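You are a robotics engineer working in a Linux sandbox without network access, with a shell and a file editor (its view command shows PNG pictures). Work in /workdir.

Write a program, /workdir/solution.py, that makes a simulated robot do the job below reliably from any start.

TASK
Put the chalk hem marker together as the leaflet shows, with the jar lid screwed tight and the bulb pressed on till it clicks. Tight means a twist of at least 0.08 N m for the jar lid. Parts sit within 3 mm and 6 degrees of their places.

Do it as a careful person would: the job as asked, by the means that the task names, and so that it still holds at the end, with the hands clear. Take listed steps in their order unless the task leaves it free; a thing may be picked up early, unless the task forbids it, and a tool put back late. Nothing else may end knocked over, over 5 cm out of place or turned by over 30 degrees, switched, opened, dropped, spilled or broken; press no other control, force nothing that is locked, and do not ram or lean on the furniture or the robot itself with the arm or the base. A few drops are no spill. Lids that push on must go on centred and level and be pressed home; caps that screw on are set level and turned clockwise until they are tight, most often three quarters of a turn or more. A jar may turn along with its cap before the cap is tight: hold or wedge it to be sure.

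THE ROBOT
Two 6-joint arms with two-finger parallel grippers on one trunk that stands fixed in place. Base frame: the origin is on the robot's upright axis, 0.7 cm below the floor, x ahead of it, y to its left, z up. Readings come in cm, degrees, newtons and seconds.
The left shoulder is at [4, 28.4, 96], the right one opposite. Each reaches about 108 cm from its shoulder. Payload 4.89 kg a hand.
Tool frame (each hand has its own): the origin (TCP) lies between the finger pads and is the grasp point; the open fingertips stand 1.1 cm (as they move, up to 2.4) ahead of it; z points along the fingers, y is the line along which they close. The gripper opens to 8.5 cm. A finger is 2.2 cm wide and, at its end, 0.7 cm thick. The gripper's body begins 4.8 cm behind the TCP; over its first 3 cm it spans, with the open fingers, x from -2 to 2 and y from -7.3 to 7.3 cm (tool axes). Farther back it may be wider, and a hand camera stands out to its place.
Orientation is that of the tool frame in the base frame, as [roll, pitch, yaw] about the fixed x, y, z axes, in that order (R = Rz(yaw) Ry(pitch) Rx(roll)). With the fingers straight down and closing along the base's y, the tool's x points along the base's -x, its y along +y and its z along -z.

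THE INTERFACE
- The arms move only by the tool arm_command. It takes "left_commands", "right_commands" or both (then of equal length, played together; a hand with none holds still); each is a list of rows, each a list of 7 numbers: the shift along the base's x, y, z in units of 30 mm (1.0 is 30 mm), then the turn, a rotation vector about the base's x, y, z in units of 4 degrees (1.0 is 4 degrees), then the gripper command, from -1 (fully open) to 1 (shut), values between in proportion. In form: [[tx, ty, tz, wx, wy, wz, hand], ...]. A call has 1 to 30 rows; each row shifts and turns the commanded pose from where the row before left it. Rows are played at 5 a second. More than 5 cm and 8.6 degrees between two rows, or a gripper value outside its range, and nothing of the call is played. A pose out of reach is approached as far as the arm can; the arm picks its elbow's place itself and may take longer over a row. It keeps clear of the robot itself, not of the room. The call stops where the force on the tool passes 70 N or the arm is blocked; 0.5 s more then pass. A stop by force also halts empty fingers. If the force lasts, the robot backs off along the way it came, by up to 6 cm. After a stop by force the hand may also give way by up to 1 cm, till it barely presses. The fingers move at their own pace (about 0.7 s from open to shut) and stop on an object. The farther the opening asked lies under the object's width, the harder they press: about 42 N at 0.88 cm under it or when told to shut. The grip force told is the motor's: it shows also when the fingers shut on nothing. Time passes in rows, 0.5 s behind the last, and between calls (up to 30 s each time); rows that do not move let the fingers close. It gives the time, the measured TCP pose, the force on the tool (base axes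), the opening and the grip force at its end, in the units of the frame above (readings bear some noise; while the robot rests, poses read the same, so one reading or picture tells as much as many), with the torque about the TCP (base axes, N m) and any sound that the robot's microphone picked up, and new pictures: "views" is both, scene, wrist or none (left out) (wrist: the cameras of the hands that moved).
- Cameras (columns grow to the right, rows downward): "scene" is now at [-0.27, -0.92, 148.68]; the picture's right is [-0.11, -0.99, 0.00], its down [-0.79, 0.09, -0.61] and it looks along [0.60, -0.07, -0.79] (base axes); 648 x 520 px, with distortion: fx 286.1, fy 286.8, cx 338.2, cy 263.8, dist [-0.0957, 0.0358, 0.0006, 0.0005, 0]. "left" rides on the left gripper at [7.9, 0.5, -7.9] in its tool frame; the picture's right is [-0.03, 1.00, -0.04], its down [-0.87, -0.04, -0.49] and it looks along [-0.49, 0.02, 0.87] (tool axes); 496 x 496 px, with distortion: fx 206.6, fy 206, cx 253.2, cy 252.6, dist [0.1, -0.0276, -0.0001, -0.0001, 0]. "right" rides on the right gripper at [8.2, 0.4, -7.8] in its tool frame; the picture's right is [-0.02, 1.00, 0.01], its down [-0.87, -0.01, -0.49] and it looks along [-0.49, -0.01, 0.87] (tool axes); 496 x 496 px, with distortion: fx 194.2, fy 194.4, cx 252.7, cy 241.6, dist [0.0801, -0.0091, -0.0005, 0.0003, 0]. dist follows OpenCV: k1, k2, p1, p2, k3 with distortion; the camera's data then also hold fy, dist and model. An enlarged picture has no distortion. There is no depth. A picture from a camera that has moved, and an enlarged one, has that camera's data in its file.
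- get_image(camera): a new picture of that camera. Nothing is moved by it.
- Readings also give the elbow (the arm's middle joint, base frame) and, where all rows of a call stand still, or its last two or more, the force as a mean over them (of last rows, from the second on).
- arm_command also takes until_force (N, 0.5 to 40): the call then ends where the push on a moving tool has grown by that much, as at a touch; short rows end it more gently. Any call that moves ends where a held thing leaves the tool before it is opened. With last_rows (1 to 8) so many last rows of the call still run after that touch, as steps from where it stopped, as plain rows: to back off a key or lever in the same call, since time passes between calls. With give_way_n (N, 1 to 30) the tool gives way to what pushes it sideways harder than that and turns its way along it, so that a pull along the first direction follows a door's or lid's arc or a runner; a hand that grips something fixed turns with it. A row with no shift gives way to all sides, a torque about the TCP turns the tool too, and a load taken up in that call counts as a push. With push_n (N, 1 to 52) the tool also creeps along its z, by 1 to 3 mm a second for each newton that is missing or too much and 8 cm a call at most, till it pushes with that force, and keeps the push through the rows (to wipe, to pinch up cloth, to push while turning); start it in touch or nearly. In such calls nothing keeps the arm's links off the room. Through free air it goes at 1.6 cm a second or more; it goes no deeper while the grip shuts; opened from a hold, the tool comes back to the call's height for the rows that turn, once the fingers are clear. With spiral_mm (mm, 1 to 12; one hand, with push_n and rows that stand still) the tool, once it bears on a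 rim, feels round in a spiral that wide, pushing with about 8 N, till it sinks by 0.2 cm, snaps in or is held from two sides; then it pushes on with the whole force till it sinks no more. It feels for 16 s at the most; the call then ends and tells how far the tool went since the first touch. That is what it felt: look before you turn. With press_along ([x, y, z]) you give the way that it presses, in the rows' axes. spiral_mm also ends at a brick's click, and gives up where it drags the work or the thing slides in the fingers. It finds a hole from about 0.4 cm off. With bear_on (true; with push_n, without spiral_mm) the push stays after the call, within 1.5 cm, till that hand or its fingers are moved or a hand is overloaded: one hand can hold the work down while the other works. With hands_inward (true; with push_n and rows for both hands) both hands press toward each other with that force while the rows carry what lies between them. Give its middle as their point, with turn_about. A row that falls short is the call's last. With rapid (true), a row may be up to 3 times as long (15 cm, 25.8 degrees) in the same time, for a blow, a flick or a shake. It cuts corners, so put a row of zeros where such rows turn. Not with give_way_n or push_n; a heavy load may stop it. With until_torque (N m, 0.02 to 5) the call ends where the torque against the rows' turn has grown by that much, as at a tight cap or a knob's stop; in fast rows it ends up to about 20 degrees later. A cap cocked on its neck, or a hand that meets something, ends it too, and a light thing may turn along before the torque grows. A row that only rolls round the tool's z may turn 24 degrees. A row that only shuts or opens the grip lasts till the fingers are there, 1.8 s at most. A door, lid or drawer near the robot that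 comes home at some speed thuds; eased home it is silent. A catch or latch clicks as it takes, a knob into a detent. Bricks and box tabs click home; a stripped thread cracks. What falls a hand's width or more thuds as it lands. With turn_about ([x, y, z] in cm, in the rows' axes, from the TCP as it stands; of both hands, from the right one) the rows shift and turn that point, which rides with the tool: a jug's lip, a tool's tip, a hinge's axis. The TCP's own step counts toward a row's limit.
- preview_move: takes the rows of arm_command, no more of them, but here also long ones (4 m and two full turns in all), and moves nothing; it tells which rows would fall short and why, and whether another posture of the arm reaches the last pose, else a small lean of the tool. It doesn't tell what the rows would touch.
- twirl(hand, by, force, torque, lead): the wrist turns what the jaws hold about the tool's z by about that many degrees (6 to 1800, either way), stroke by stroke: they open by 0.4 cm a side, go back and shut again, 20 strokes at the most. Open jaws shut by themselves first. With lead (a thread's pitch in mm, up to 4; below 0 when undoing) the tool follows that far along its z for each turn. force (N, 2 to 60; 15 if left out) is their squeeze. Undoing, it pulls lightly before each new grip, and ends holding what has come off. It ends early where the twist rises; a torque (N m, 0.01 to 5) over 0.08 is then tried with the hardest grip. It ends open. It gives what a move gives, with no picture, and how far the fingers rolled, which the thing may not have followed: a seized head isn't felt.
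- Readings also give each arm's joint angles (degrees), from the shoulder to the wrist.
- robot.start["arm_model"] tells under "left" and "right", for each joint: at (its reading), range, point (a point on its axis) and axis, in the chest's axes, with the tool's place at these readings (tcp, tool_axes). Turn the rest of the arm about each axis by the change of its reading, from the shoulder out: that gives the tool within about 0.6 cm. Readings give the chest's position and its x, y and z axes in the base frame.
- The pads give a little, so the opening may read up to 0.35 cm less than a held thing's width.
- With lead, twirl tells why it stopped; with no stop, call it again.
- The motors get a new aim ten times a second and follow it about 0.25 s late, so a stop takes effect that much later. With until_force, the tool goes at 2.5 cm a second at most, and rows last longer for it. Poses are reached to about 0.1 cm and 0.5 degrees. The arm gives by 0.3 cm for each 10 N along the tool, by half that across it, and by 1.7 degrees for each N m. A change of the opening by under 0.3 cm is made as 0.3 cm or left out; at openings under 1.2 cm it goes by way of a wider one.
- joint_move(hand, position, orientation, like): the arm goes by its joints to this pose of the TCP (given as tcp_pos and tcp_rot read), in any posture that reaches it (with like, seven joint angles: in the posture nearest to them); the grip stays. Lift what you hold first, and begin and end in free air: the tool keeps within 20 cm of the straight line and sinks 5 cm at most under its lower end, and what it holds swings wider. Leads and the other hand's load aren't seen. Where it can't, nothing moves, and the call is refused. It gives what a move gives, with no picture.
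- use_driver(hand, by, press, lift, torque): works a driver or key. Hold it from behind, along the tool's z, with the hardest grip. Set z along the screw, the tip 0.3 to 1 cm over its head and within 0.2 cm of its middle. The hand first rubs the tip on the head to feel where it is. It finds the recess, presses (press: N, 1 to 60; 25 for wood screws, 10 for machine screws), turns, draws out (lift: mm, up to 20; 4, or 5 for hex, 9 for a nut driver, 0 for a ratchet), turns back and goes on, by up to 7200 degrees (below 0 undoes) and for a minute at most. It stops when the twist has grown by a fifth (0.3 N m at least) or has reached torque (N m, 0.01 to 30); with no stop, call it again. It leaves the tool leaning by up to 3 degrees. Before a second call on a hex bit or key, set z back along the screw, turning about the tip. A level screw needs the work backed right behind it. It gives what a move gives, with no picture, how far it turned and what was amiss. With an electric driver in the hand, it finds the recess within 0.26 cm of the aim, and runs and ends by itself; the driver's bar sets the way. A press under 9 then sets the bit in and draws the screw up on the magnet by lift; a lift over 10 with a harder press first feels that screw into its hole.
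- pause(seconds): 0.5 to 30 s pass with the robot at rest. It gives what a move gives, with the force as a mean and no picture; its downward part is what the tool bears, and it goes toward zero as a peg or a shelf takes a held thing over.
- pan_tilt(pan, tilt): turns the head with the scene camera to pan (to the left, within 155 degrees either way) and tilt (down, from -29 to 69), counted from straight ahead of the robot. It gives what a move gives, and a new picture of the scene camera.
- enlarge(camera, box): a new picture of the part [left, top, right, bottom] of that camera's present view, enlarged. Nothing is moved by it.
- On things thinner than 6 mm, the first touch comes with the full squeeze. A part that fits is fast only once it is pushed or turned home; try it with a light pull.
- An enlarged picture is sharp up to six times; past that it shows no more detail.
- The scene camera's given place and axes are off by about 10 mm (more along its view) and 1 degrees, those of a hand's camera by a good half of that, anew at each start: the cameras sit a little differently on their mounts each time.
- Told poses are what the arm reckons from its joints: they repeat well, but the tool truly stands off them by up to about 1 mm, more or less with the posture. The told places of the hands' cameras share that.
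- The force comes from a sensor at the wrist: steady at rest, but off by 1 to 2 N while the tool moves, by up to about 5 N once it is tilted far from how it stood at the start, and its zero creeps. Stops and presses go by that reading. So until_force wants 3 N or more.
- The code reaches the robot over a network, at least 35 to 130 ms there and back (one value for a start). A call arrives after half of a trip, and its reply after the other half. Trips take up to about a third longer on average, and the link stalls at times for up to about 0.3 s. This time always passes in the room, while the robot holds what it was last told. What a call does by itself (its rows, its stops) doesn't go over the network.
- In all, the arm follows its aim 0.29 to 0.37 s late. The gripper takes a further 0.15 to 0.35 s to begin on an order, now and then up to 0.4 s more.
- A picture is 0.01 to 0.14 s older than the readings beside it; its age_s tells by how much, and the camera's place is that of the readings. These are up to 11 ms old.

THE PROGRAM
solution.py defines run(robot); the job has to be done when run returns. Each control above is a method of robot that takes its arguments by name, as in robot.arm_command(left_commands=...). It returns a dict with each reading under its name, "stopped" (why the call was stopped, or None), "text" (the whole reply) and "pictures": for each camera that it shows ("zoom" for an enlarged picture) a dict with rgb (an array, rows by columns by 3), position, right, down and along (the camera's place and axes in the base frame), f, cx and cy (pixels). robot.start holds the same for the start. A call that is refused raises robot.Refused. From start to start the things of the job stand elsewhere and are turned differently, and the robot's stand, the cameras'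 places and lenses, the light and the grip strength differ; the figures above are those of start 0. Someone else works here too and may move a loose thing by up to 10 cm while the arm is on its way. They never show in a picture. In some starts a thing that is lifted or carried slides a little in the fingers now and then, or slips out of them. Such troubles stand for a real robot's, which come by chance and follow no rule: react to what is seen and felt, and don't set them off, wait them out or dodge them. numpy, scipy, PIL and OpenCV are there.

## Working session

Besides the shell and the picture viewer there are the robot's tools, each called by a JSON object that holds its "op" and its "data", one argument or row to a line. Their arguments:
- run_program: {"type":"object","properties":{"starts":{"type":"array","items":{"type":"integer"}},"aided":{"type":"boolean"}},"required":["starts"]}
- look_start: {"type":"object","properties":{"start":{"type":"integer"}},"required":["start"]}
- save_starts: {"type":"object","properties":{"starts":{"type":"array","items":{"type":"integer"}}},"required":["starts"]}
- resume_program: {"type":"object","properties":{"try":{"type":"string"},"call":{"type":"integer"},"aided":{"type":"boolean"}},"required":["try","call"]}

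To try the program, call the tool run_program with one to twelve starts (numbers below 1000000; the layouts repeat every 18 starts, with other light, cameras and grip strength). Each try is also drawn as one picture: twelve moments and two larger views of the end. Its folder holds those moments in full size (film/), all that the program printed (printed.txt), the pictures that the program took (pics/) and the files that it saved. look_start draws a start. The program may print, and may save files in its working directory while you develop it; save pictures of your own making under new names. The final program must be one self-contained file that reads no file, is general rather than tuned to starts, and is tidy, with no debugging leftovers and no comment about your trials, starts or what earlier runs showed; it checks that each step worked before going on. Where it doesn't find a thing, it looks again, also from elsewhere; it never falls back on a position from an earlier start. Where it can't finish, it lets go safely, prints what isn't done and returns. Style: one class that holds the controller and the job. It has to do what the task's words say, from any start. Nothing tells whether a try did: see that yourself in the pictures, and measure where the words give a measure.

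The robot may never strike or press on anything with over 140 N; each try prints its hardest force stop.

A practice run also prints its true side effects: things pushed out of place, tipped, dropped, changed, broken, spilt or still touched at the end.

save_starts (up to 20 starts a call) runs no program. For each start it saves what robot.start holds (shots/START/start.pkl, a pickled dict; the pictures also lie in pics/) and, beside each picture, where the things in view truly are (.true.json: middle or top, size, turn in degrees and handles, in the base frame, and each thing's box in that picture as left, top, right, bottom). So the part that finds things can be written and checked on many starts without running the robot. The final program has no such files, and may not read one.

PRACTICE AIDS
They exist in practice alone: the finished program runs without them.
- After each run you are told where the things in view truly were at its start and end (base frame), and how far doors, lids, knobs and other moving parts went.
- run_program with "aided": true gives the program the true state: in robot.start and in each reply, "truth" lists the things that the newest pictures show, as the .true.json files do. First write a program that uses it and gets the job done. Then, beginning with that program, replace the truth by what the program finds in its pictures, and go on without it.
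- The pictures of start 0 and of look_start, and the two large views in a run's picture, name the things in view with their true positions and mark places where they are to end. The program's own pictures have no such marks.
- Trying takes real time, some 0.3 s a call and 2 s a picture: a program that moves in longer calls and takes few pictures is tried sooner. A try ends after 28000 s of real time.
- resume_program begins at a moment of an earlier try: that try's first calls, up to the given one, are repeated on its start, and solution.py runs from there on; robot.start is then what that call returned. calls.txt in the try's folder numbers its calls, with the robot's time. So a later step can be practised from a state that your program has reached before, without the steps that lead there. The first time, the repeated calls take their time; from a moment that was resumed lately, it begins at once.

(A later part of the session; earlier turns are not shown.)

{"op": "run_program", "data": {
  "starts": [19,108,111,112,117,121],
  "aided": true
}}

```text
start 19: the program ran to its end; ended at 713 s after 327 calls; force stops 0; side effects: none; picture: runs/011_start19/film.png
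truly, at the start (base frame, cm): hem marker foot middle [54.8, 19.6, 76.4], turned -157.0 degrees; ruled post middle [40.5, 32.8, 76.0], turned -56.0 degrees; nozzle slider middle [69.2, 10.5, 75.2], turned 171.0 degrees; chalk jar middle [62.1, 2.9, 76.3], turned -100.0 degrees; jar lid middle [77.7, 0.4, 75.0], turned -146.0 degrees; puffer bulb middle [39.3, 13.2, 75.7], turned 19.0 degrees; post rest middle [43.0, 31.9, 74.6], turned -46.0 degrees; black crepe swatch middle [76.1, -13.9, 75.5], turned -69.0 degrees; leaflet middle [78.1, 38.1, 87.5], turned -43.0 degrees; grey wool swatch middle [80.8, -21.1, 75.5], turned -69.0 degrees; card rest middle [86.3, -14.6, 74.6], turned -69.0 degrees; green satin swatch middle [89.2, -9.0, 75.5], turned -69.0 degrees; red satin swatch middle [93.9, -16.1, 75.5], turned -69.0 degrees
truly, at the end (base frame, cm): hem marker foot middle [54.8, 19.6, 76.4], turned -157.0 degrees; ruled post middle [57.6, 20.9, 84.8], turned -157.0 degrees; nozzle slider middle [53.5, 19.2, 89.4], turned -157.0 degrees; chalk jar middle [51.9, 18.5, 90.8], turned -67.0 degrees; jar lid middle [51.8, 18.6, 93.5], turned -77.0 degrees; puffer bulb middle [51.7, 18.6, 96.6], turned -93.0 degrees
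The post is on the foot.
The slider is on the post.
The jar is on the slider.
The lid is tight at 0.14 N m.
The lid is on the jar.
Trouble: the bulb does not go in.
Trouble: the right arm did not get where it was sent.
Trouble: the left arm did not get where it was sent.
Trouble: the left arm did not get where it was sent.
Trouble: the right arm did not get where it was sent.
Not done: bulb
t 713.3 views 85 calls 327 cpu 85

start 108: the program ran to its end; ended at 470 s after 223 calls; force stops 0; side effects: none; picture: runs/011_start108/film.png
truly, at the start (base frame, cm): hem marker foot middle [77.6, -5.7, 77.1], turned -7.0 degrees; ruled post middle [42.5, 12.1, 76.5], turned -19.0 degrees; nozzle slider middle [67.6, -18.3, 76.0], turned -67.0 degrees; chalk jar middle [59.4, -9.3, 77.0], turned -166.0 degrees; jar lid middle [51.3, -0.8, 75.9], turned -57.0 degrees; puffer bulb middle [83.4, -26.1, 76.5], turned -70.0 degrees; leaflet middle [94.5, 15.1, 88.6], turned -49.0 degrees; post rest middle [44.9, 12.2, 75.6], turned -47.0 degrees; black crepe swatch middle [85.8, -40.2, 76.4], turned -24.0 degrees
truly, at the end (base frame, cm): hem marker foot middle [77.6, -5.7, 77.1], turned -7.0 degrees; ruled post middle [74.6, -5.4, 85.1], turned 174.0 degrees; nozzle slider middle [67.9, -18.4, 76.0], turned -67.0 degrees; chalk jar middle [51.1, -7.2, 77.0], turned -166.0 degrees; jar lid middle [51.3, -0.8, 75.9], turned -57.0 degrees; puffer bulb middle [83.4, -26.1, 76.5], turned -70.0 degrees
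Trouble: the post slipped out of the fingers.
The post is on the foot.
Trouble: the post is not where it was.
Trouble: the post is not where it was.
Trouble: the post is not where it was.
Trouble: the post is not where it was.
Not done: slider, jar, lid, bulb
t 470.5 views 57 calls 223 cpu 71

start 111: the program ran to its end; ended at 173 s after 67 calls; force stops 0; side effects: none; picture: runs/011_start111/film.png
truly, at the start (base frame, cm): hem marker foot middle [67.5, -15.6, 75.7], turned -174.0 degrees; ruled post middle [62.3, -4.7, 75.5], turned -67.0 degrees; nozzle slider middle [57.1, -45.7, 74.6], turned -92.0 degrees; chalk jar middle [76.3, -37.5, 75.6], turned 105.0 degrees; jar lid middle [51.8, -14.4, 74.4], turned -179.0 degrees; puffer bulb middle [64.4, -28.9, 75.0], turned 89.0 degrees; post rest middle [65.4, -4.9, 74.1], turned -72.0 degrees; black crepe swatch middle [60.9, -68.0, 75.0], turned -57.0 degrees; green satin swatch middle [73.4, -59.9, 75.0], turned -57.0 degrees
truly, at the end (base frame, cm): hem marker foot middle [67.5, -15.6, 75.7], turned -174.0 degrees; ruled post middle [62.3, -4.7, 75.5], turned -67.0 degrees; nozzle slider middle [57.1, -45.7, 74.6], turned -92.0 degrees; chalk jar middle [76.3, -37.5, 75.6], turned 105.0 degrees; jar lid middle [51.8, -14.4, 74.4], turned -179.0 degrees; puffer bulb middle [64.4, -28.9, 75.0], turned 89.0 degrees
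Trouble: the post is not where it was.
Trouble: the post is not where it was.
Trouble: the post is not where it was.
Trouble: the post is not where it was.
Trouble: the post is not where it was.
Not done: post, slider, jar, lid, bulb
t 173.0 views 32 calls 67 cpu 43

start 112: the program ran to its end; ended at 95 s after 46 calls; force stops 0; side effects: none; picture: runs/011_start112/film.png
truly, at the start (base frame, cm): hem marker foot middle [62.6, -35.8, 75.7], turned 9.0 degrees; ruled post middle [62.8, -20.8, 75.4], turned -61.0 degrees; nozzle slider middle [42.7, -69.6, 74.5], turned -69.0 degrees; chalk jar middle [48.8, -45.7, 75.6], turned 61.0 degrees; jar lid middle [60.1, -66.6, 74.4], turned 174.0 degrees; puffer bulb middle [59.6, -60.2, 75.0], turned -124.0 degrees; black crepe swatch middle [43.6, -83.1, 74.9], turned -82.0 degrees; post rest middle [63.5, -21.9, 74.0], turned -65.0 degrees; green satin swatch middle [57.9, -81.0, 74.9], turned -82.0 degrees; card rest middle [53.8, -86.0, 73.9], turned -82.0 degrees; grey wool swatch middle [46.8, -91.5, 74.9], turned -82.0 degrees; red satin swatch middle [61.1, -89.3, 74.9], turned -82.0 degrees
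truly, at the end (base frame, cm): hem marker foot middle [62.6, -35.8, 75.7], turned 9.0 degrees; ruled post middle [62.8, -20.8, 75.4], turned -61.0 degrees; nozzle slider middle [42.7, -69.6, 74.5], turned -69.0 degrees; chalk jar middle [48.8, -45.7, 75.6], turned 61.0 degrees; jar lid middle [60.1, -66.6, 74.4], turned 174.0 degrees; puffer bulb middle [59.6, -60.2, 75.0], turned -124.0 degrees
Trouble: no hand can take the post where it lies.
Trouble: no hand can take the post where it lies.
Trouble: no hand can take the post where it lies.
Trouble: no hand can take the post where it lies.
Trouble: no hand can take the post where it lies.
Not done: post, slider, jar, lid, bulb
t 90.2 views 28 calls 46 cpu 35

start 117: the program ran to its end; ended at 254 s after 124 calls; force stops 0; side effects: none; picture: runs/011_start117/film.png
truly, at the start (base frame, cm): hem marker foot middle [68.4, 2.4, 76.2], turned 114.0 degrees; ruled post middle [54.0, 10.2, 74.6], turned -58.0 degrees; nozzle slider middle [99.6, -8.7, 75.0], turned 82.0 degrees; chalk jar middle [64.2, -14.8, 76.1], turned -93.0 degrees; jar lid middle [80.8, 5.7, 74.9], turned -2.0 degrees; puffer bulb middle [85.9, -17.6, 75.5], turned -93.0 degrees; black crepe swatch middle [85.9, -37.4, 75.3], turned -40.0 degrees; post rest middle [54.8, 16.8, 74.5], turned -66.0 degrees; green satin swatch middle [94.9, -26.5, 75.3], turned -40.0 degrees; card rest middle [95.1, -32.8, 74.4], turned -40.0 degrees; grey wool swatch middle [93.6, -41.3, 75.3], turned -40.0 degrees; leaflet middle [93.0, 23.1, 86.2], turned -66.0 degrees; red satin swatch middle [102.6, -30.4, 75.3], turned -40.0 degrees
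truly, at the end (base frame, cm): hem marker foot middle [68.4, 2.4, 76.2], turned 114.0 degrees; ruled post middle [69.7, -0.5, 84.6], turned -66.0 degrees; nozzle slider middle [99.6, -8.7, 75.0], turned 82.0 degrees; chalk jar middle [64.2, -14.8, 76.1], turned -93.0 degrees; jar lid middle [80.8, 5.7, 74.9], turned -2.0 degrees; puffer bulb middle [85.9, -17.6, 75.5], turned -93.0 degrees
Trouble: the post does not sit right.
Trouble: the fingers did not close on the post as they should.
Trouble: the fingers did not close on the post as they should.
Trouble: the fingers did not close on the post as they should.
Trouble: the fingers did not close on the post as they should.
Not done: post, slider, jar, lid, bulb
t 253.5 views 42 calls 124 cpu 44

start 121: the program ran to its end; ended at 677 s after 297 calls; force stops 0; side effects: none; picture: runs/011_start121/film.png
truly, at the start (base frame, cm): hem marker foot middle [34.1, 14.9, 77.0], turned 112.0 degrees; ruled post middle [51.9, 35.0, 76.6], turned -89.0 degrees; nozzle slider middle [56.4, 9.8, 75.8], turned 22.0 degrees; chalk jar middle [44.6, -13.0, 76.9], turned 56.0 degrees; jar lid middle [38.7, -15.8, 75.7], turned -70.0 degrees; puffer bulb middle [34.6, -8.7, 76.3], turned -96.0 degrees; post rest middle [53.8, 34.9, 75.2], turned -98.0 degrees; leaflet middle [77.4, 5.2, 87.4], turned -86.0 degrees; green satin swatch middle [43.0, -32.8, 76.1], turned -94.0 degrees; red satin swatch middle [44.3, -41.4, 76.1], turned -94.0 degrees; leaflet middle [73.4, -54.0, 87.4], turned -77.0 degrees; card rest middle [38.0, -36.7, 75.2], turned -94.0 degrees
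truly, at the end (base frame, cm): hem marker foot middle [34.1, 14.9, 77.0], turned 112.0 degrees; ruled post middle [35.3, 11.8, 85.6], turned -68.0 degrees; nozzle slider middle [37.0, 7.6, 90.3], turned -68.0 degrees; chalk jar middle [37.7, 6.0, 91.7], turned 112.0 degrees; jar lid middle [37.7, 5.9, 94.5], turned -36.0 degrees; puffer bulb middle [37.7, 5.8, 97.6], turned -119.0 degrees
The post is on the foot.
The slider is on the post.
The jar is on the slider.
The lid is tight at 0.14 N m.
The lid is on the jar.
Trouble: the right arm did not get where it was sent.
Trouble: the right arm did not get where it was sent.
Trouble: the left arm did not get where it was sent.
Trouble: the left arm did not get where it was sent.
Trouble: the left arm did not get where it was sent.
Not done: bulb
t 677.2 views 73 calls 297 cpu 78
```

```bash
cd /workdir && ls && cat build.sh && wc -l src/*.py && cat src/a_geometry.py
```

```text
__pycache__
build.sh
dev
mos.py
pics
runs
shots
solution.py
src
start0
#!/bin/bash
# usage: build.sh [final]
cd /workdir
{ cat src/a_geometry.py; for f in b_vision c_job; do sed '1,/^#>>>/d' src/$f.py; done; [ "$1" = final ] || { sed '1,/^#>>>/d' src/d_debug.py; [ -n "$1" ] && cat "$1"; } ; } > solution.py
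python -m py_compile solution.py && wc -l solution.py
  239 src/a_geometry.py
  484 src/b_vision.py
  683 src/c_job.py
   65 src/d_debug.py
 1471 total
"""Puts a chalk hem marker together: post, slider, jar, lid and bulb, in that order.

Each part is a small solid model. It is found by colour and outline, and placed
exactly by fitting its edges to the pictures. Lengths are in cm, angles in degrees.
"""
from functools import lru_cache
from itertools import product
from types import SimpleNamespace as Record

import cv2
import numpy as np
from numpy.linalg import inv, norm
from scipy.spatial import ConvexHull
from scipy.spatial.transform import Rotation

X, Y, Z = np.eye(3)


# ---------------------------------------------------------------- poses

def unit(v):
    return np.asarray(v, float) / (norm(v, axis=-1, keepdims=True) + 1e-12)


def turn(axis, degrees):
    return cv2.Rodrigues(unit(axis) * np.radians(degrees))[0]


def turn_vector(R):
    return Rotation.from_matrix(R).as_rotvec(degrees=True)


def angle(a, b):
    return np.degrees(np.arccos(np.clip(unit(a) @ unit(b), -1, 1)))


def swing(a, b):
    """The smallest turn that takes direction a to direction b."""
    axis = np.cross(a, b)
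    return turn(axis if norm(axis) > 1e-9 else np.cross(a, [1, 0, 1e-3]), angle(a, b))


def pose(p=(0, 0, 0), R=np.eye(3)):
    T = np.eye(4)
    T[:3, :3], T[:3, 3] = R, p
    return T


def carry(T, points):
    return np.asarray(points) @ T[:3, :3].T + T[:3, 3]


def about(point, R):
    """The motion that turns by R about a point."""
    return pose(point - R @ point, R)


# ---------------------------------------------------------------- the arms

SIDE = {'left': 1, 'right': -1}
UPPER_ARM, FOREARM, WRIST, TOOL, ARM_OFFSET = 42.5, 39.2, 10.0, 24.2, 13.4
JOINT_RANGE = np.array([[-110, 75], [-70, 110], [4, 158], [-62, 268], [12, 168], [-174, 174]])
PARKED = np.array([0., -15, 70, 55, 90, 0])
DOWN = np.diag([-1., 1, -1])
WIDEST = 8.5


def shoulder(hand):
    return np.array([6, 42 * SIDE[hand], 96.])


def arm_posture(hand, joints):
    """The tool's pose, and the corners of the arm from the shoulder to the wrist."""
    side = SIDE[hand]
    q1, q2, q3, q4, q5, q6 = np.radians(joints)
    out = np.array([np.cos(q1), -side * np.sin(q1), 0])
    inward = side * np.array([out[1], -out[0], 0])
    elbow = shoulder(hand) + UPPER_ARM * (np.sin(q2) * out + np.cos(q2) * Z)
    wrist = elbow + FOREARM * (np.sin(q2 + q3) * out + np.cos(q2 + q3) * Z)
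    pitch = q2 + q3 - q4
    link = np.cos(pitch) * out - np.sin(pitch) * Z
    z = np.cos(q5) * inward - np.sin(q5) * (np.cos(pitch) * Z + np.sin(pitch) * out)
    x = side * np.cross(z, link) * np.sin(q6) - link * np.cos(q6)
    aside = ARM_OFFSET * inward
    corners = [shoulder(hand) + aside, elbow + aside, elbow, wrist, wrist + aside,
               wrist + aside + WRIST * link]
    return pose(corners[-1] + TOOL * z, np.c_[x, np.cross(z, x), z]), np.array(corners)


def arm_joints(hand, T):
    """The joint angles, elbow up, that give the tool this pose; None if out of reach."""
    side, z = SIDE[hand], T[:3, 2]
    centre = T[:3, 3] - TOOL * z - shoulder(hand)
    if norm(centre[:2]) < 2 * ARM_OFFSET:
        return None
    heading = np.arctan2(centre[1], centre[0]) + np.arcsin(side * ARM_OFFSET / norm(centre[:2]))
    out = np.array([np.cos(heading), np.sin(heading), 0])
    pitch = np.arctan2(-z @ out, -z[2])
    link = np.cos(pitch) * out - np.sin(pitch) * Z
    far, high = (centre - WRIST * link) @ out, (centre - WRIST * link)[2]
    bend = (far ** 2 + high ** 2 - UPPER_ARM ** 2 - FOREARM ** 2) / (2 * UPPER_ARM * FOREARM)
    if abs(bend) > 1:
        return None
    q3 = np.arccos(bend)
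    q2 = np.arctan2(far, high) - np.arctan2(FOREARM * np.sin(q3), UPPER_ARM + FOREARM * bend)
    q5 = np.arccos(np.clip(side * (z[0] * out[1] - z[1] * out[0]), -1, 1))
    q6 = np.arctan2(-side * link @ T[:3, 1], -link @ T[:3, 0])
    joints = np.degrees([-side * heading, q2, q3, q2 + q3 - pitch, q5, q6])
    return joints if leeway(joints) > 0 else None


def leeway(joints):
    return min((joints - JOINT_RANGE[:, 0]).min(), (JOINT_RANGE[:, 1] - joints).min())


def fingertip(width):
    """How far the fingertips stand ahead of the TCP at this opening."""
    return np.sqrt(32.66 - (width / 2 - .5) ** 2) - 3.25


# ---------------------------------------------------------------- solid models

def rect(wide, deep, z, x=0., y=0.):
    return [(x + i * wide / 2, y + j * deep / 2, z) for i in (-1, 1) for j in (-1, 1)]


def box(wide, deep, low, high, x=0., y=0.):
    return rect(wide, deep, low, x, y) + rect(wide, deep, high, x, y)


def ring(radius, z, x=0., y=0., n=28):
    return [(x + radius * np.cos(a), y + radius * np.sin(a), z) for a in np.arange(n) * 2 * np.pi / n]


def solid(points, paint=None):
    """A convex piece of a model. A piece without paint is a hollow in the others."""
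    corners = np.array(points, float)
    hull = ConvexHull(corners)
    normals = hull.equations[:, :3]
    face, k = np.nonzero((hull.neighbors > np.arange(len(normals))[:, None])
                         & (np.einsum('fj,fkj->fk', normals, normals[hull.neighbors]) < .99999))
    sides = np.stack([normals[face], normals[hull.neighbors[face, k]]], 1)
    return Record(corners=corners[hull.vertices], planes=np.unique(hull.equations.round(5), axis=0),
                  starts=corners[hull.simplices[face, k - 1]], ends=corners[hull.simplices[face, k - 2]],
                  sides=sides, sharp=(sides[:, 0] * sides[:, 1]).sum(1) < .6, paint=paint)


def model(name, pieces, **facts):
    corners = np.vstack([piece.corners for piece in pieces])
    middle = (corners.min(0) + corners.max(0)) / 2
    return Record(name=name, pieces=pieces, corners=corners, middle=middle,
                  radius=norm(corners - middle, axis=1).max(), **facts)


def mouth(rim, inside):
    """The chamfer round a hole for the post."""
    return solid(rect(2.14, 1.56, rim) + rect(1.75, 1.18, inside))


def foot_plate():
    half = [(-4.74, 2.71, 180), (-4.60, 3.53, 157), (-4.0, 4.41, 134), (-3.08, 4.93, 111),
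            (-2.19, 4.98, 88), (7.99, 4.05, 85), (9.14, 3.75, 64), (10.21, 2.89, 43),
            (10.81, 1.79, 21), (10.95, .64, 0)]
    return [(np.array([x, y, z]) - inset * turn(Z, facing) @ X) * (1, side, 1)
            for x, y, facing in half for side in (-1, 1)
            for z, inset in ((0, .12), (.12, 0), (1.04, 0), (1.19, .15))]


def jar_body():
    return [point for rise, radius in ((0, .01), (.04, .15), (.14, .25), (.29, .29))
            for z in (rise, 3.84 - rise) for x, y, _ in rect(2.63, 2.63, 0)
            for point in ring(radius, z, x, y, 12)]


def bulb_ball():
    return [point for a in np.linspace(.1, np.pi - .1, 14)
            for point in ring(2.02 * np.sin(a), 3.444 + 2.31 * np.cos(a), n=24)]


def grip(point, across, width, depth, cost=0.):
    """A way to hold a part: the fingertips pass the point by depth and close along across."""
    return Record(point=np.array(point, float), across=across, width=width, depth=depth, cost=cost)


# A part's origin is at its bottom, on the axis along which it goes into its seat.
# lies: the directions that can point up on the table, and the yaw after which that looks the same.
# spins: in how many turns about its axis it is the same. least: the merit at which it counts as seen.
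FOOT = model('foot', [
    solid(foot_plate(), 'dark'), solid(box(3.09, 2.54, 1.19, 5.01), 'dark'),
    mouth(5.01, 4.815), solid(box(1.75, 1.18, 1.19, 4.815))],
    lies=[(Z, 360)], spins=1, least=1.3)
POST = model('post', [
    solid(box(1.525, .955, 0, 19.1) + box(1.725, 1.155, .18, 18.92), 'ruled'),
    solid(box(2.47, 1.88, 12.25, 12.85), 'brass')],
    lies=[(Y, 360), (X, 360)], spins=2, least=1.3,
    grips=[grip((0, 0, 9), X, 1.725, .65), grip((0, 0, 9), X, 1.725, .1, 1), grip((0, 0, 9), Y, 1.155, .4),
           grip((0, 0, 9), X, 1.725, -.3, 2), grip((0, 0, 16), X, 1.725, .1, 3)])
SLIDER = model('slider', [
    solid(box(2.72, 2.14, 0, 2.69), 'red'), mouth(2.69, 2.495), mouth(0, .195),
    solid(box(1.75, 1.18, .195, 2.495)), solid(box(2.595, 1.13, .05, 1.69, 2.658), 'red'),
    solid(box(3.96, 3.96, 0, 2.11, 5.935), 'red'), solid(box(3.28, 3.28, .58, 1.92, 5.935)),
    solid(rect(3.67, 3.67, 2.11, 5.935) + rect(3.28, 3.28, 1.92, 5.935)),
    solid(box(0, 1., .2, 1.06, 7.915) + box(0, 2.5, .45, .69, 10.04), 'white')],
    lies=[(Z, 360), ((.08, 1, 0), 360), ((.08, -1, 0), 360), (X, 360), ((-.09, 0, -1), 360)], spins=1, least=1.3,
    grips=[grip((0, 0, 1.5), Y, 2.14, 1.), grip((5.935, 0, 1.3), Y, 3.96, .9, 5), grip((0, 0, 1.35), Y, 2.14, .3, 3),
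           *(grip((5.935, y, z), X, 3.96, .2, 6) for y in (-1.5, 1.5) for z in (.4, 1.5))])
JAR = model('jar', [
    solid(jar_body(), 'blue'), solid(ring(1.22, 3.84) + ring(1.22, 4.45) + ring(1.116, 4.81), 'white')],
    lies=[(Z, 90), (X, 360), (-Z, 90)], spins=4, least=1.4,
    grips=[grip((0, 0, 2.8), Y, 3.21, .8), grip((0, 0, 2.1), Y, 3.21, .6, 1)])
LID = model('lid', [
    solid(ring(1.65, 0) + ring(1.65, 1.21) + ring(1.61, 1.29), 'white'),
    solid(ring(.38, 1.29) + ring(.38, 2.18) + ring(.28, 2.39), 'white'), solid(ring(1.3, 0) + ring(1.3, .94))],
    lies=[(Z, 1), (X, 360), ((.64, 0, -.77), 360)], spins=24, least=1.3,
    grips=[grip((0, 0, .75), Y, 3.3, .5), grip((0, 0, .75), Y, 3.3, -.1, 2)])
BULB = model('bulb', [
    solid(bulb_ball(), 'red'), solid(ring(1.15, 0) + ring(1.15, 1.8), 'red')],
    lies=[((.97, 0, .247), 360), (Z, 1)], spins=24, least=1.6,
    grips=[grip((0, 0, 3.444), Y, 4.02, 1.35)])
REST = model('post rest', [
    solid(box(18, 6, 0, .4), 'wood'), solid(box(1, 6, .4, 1.6, -6.95), 'wood'),
    solid(box(1, 6, .4, 1.6, 8), 'wood')],
    lies=[(Z, 360), (-Z, 180)], spins=1, least=1.)

# The leaflet is a board that leans back; its y runs up the page and its prop fills the room behind.
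LEAFLET = model('leaflet', [solid(box(44, 32, -12, 1.5, 0, 15), 'white')])
LEAFLET_ROW = model('row of leaflets', [solid(box(70, 31, -12, 1, 57, 14.5), 'white')])
LEAFLET_SLOPE = 65
LEAFLET_INK = [(-16.5, 18), (-13.5, 17.8), (12, 6.5), (14.5, 8), (14.5, 4.8), (3, 2.8), (6, 2.5), (5.8, 10.5),
               (5, 22), (-15, 27.8), (-6, 27.8)]
LEAFLET_BLANK = [(-15, 22), (-15, 12), (-10, 19), (-1, 20), (-1, 6.5), (-10, 6.5), (9, 20), (8, 27.8),
                 (15, 27.8), (15, 1.2), (-19, 8), (19, 19)]

# place: where the part's origin ends in its seat's frame. entry: how far above that the two first meet.
STEPS = [Record(part=POST, seat=FOOT, place=np.array([0, 0, 1.19]), entry=3.82, stop=0, lean=70),
         Record(part=SLIDER, seat=POST, place=np.array([0, 0, 12.87]), entry=6.23, stop=0, lean=35),
         Record(part=JAR, seat=SLIDER, place=np.array([5.935, 0, .58]), entry=1.53, stop=0, lean=20),
         Record(part=LID, seat=JAR, place=np.array([0, 0, 3.87]), entry=.94, stop=.49, lean=20),
         Record(part=BULB, seat=LID, place=np.array([0, 0, 1.33]), entry=1.06, stop=.3, lean=65)]
```

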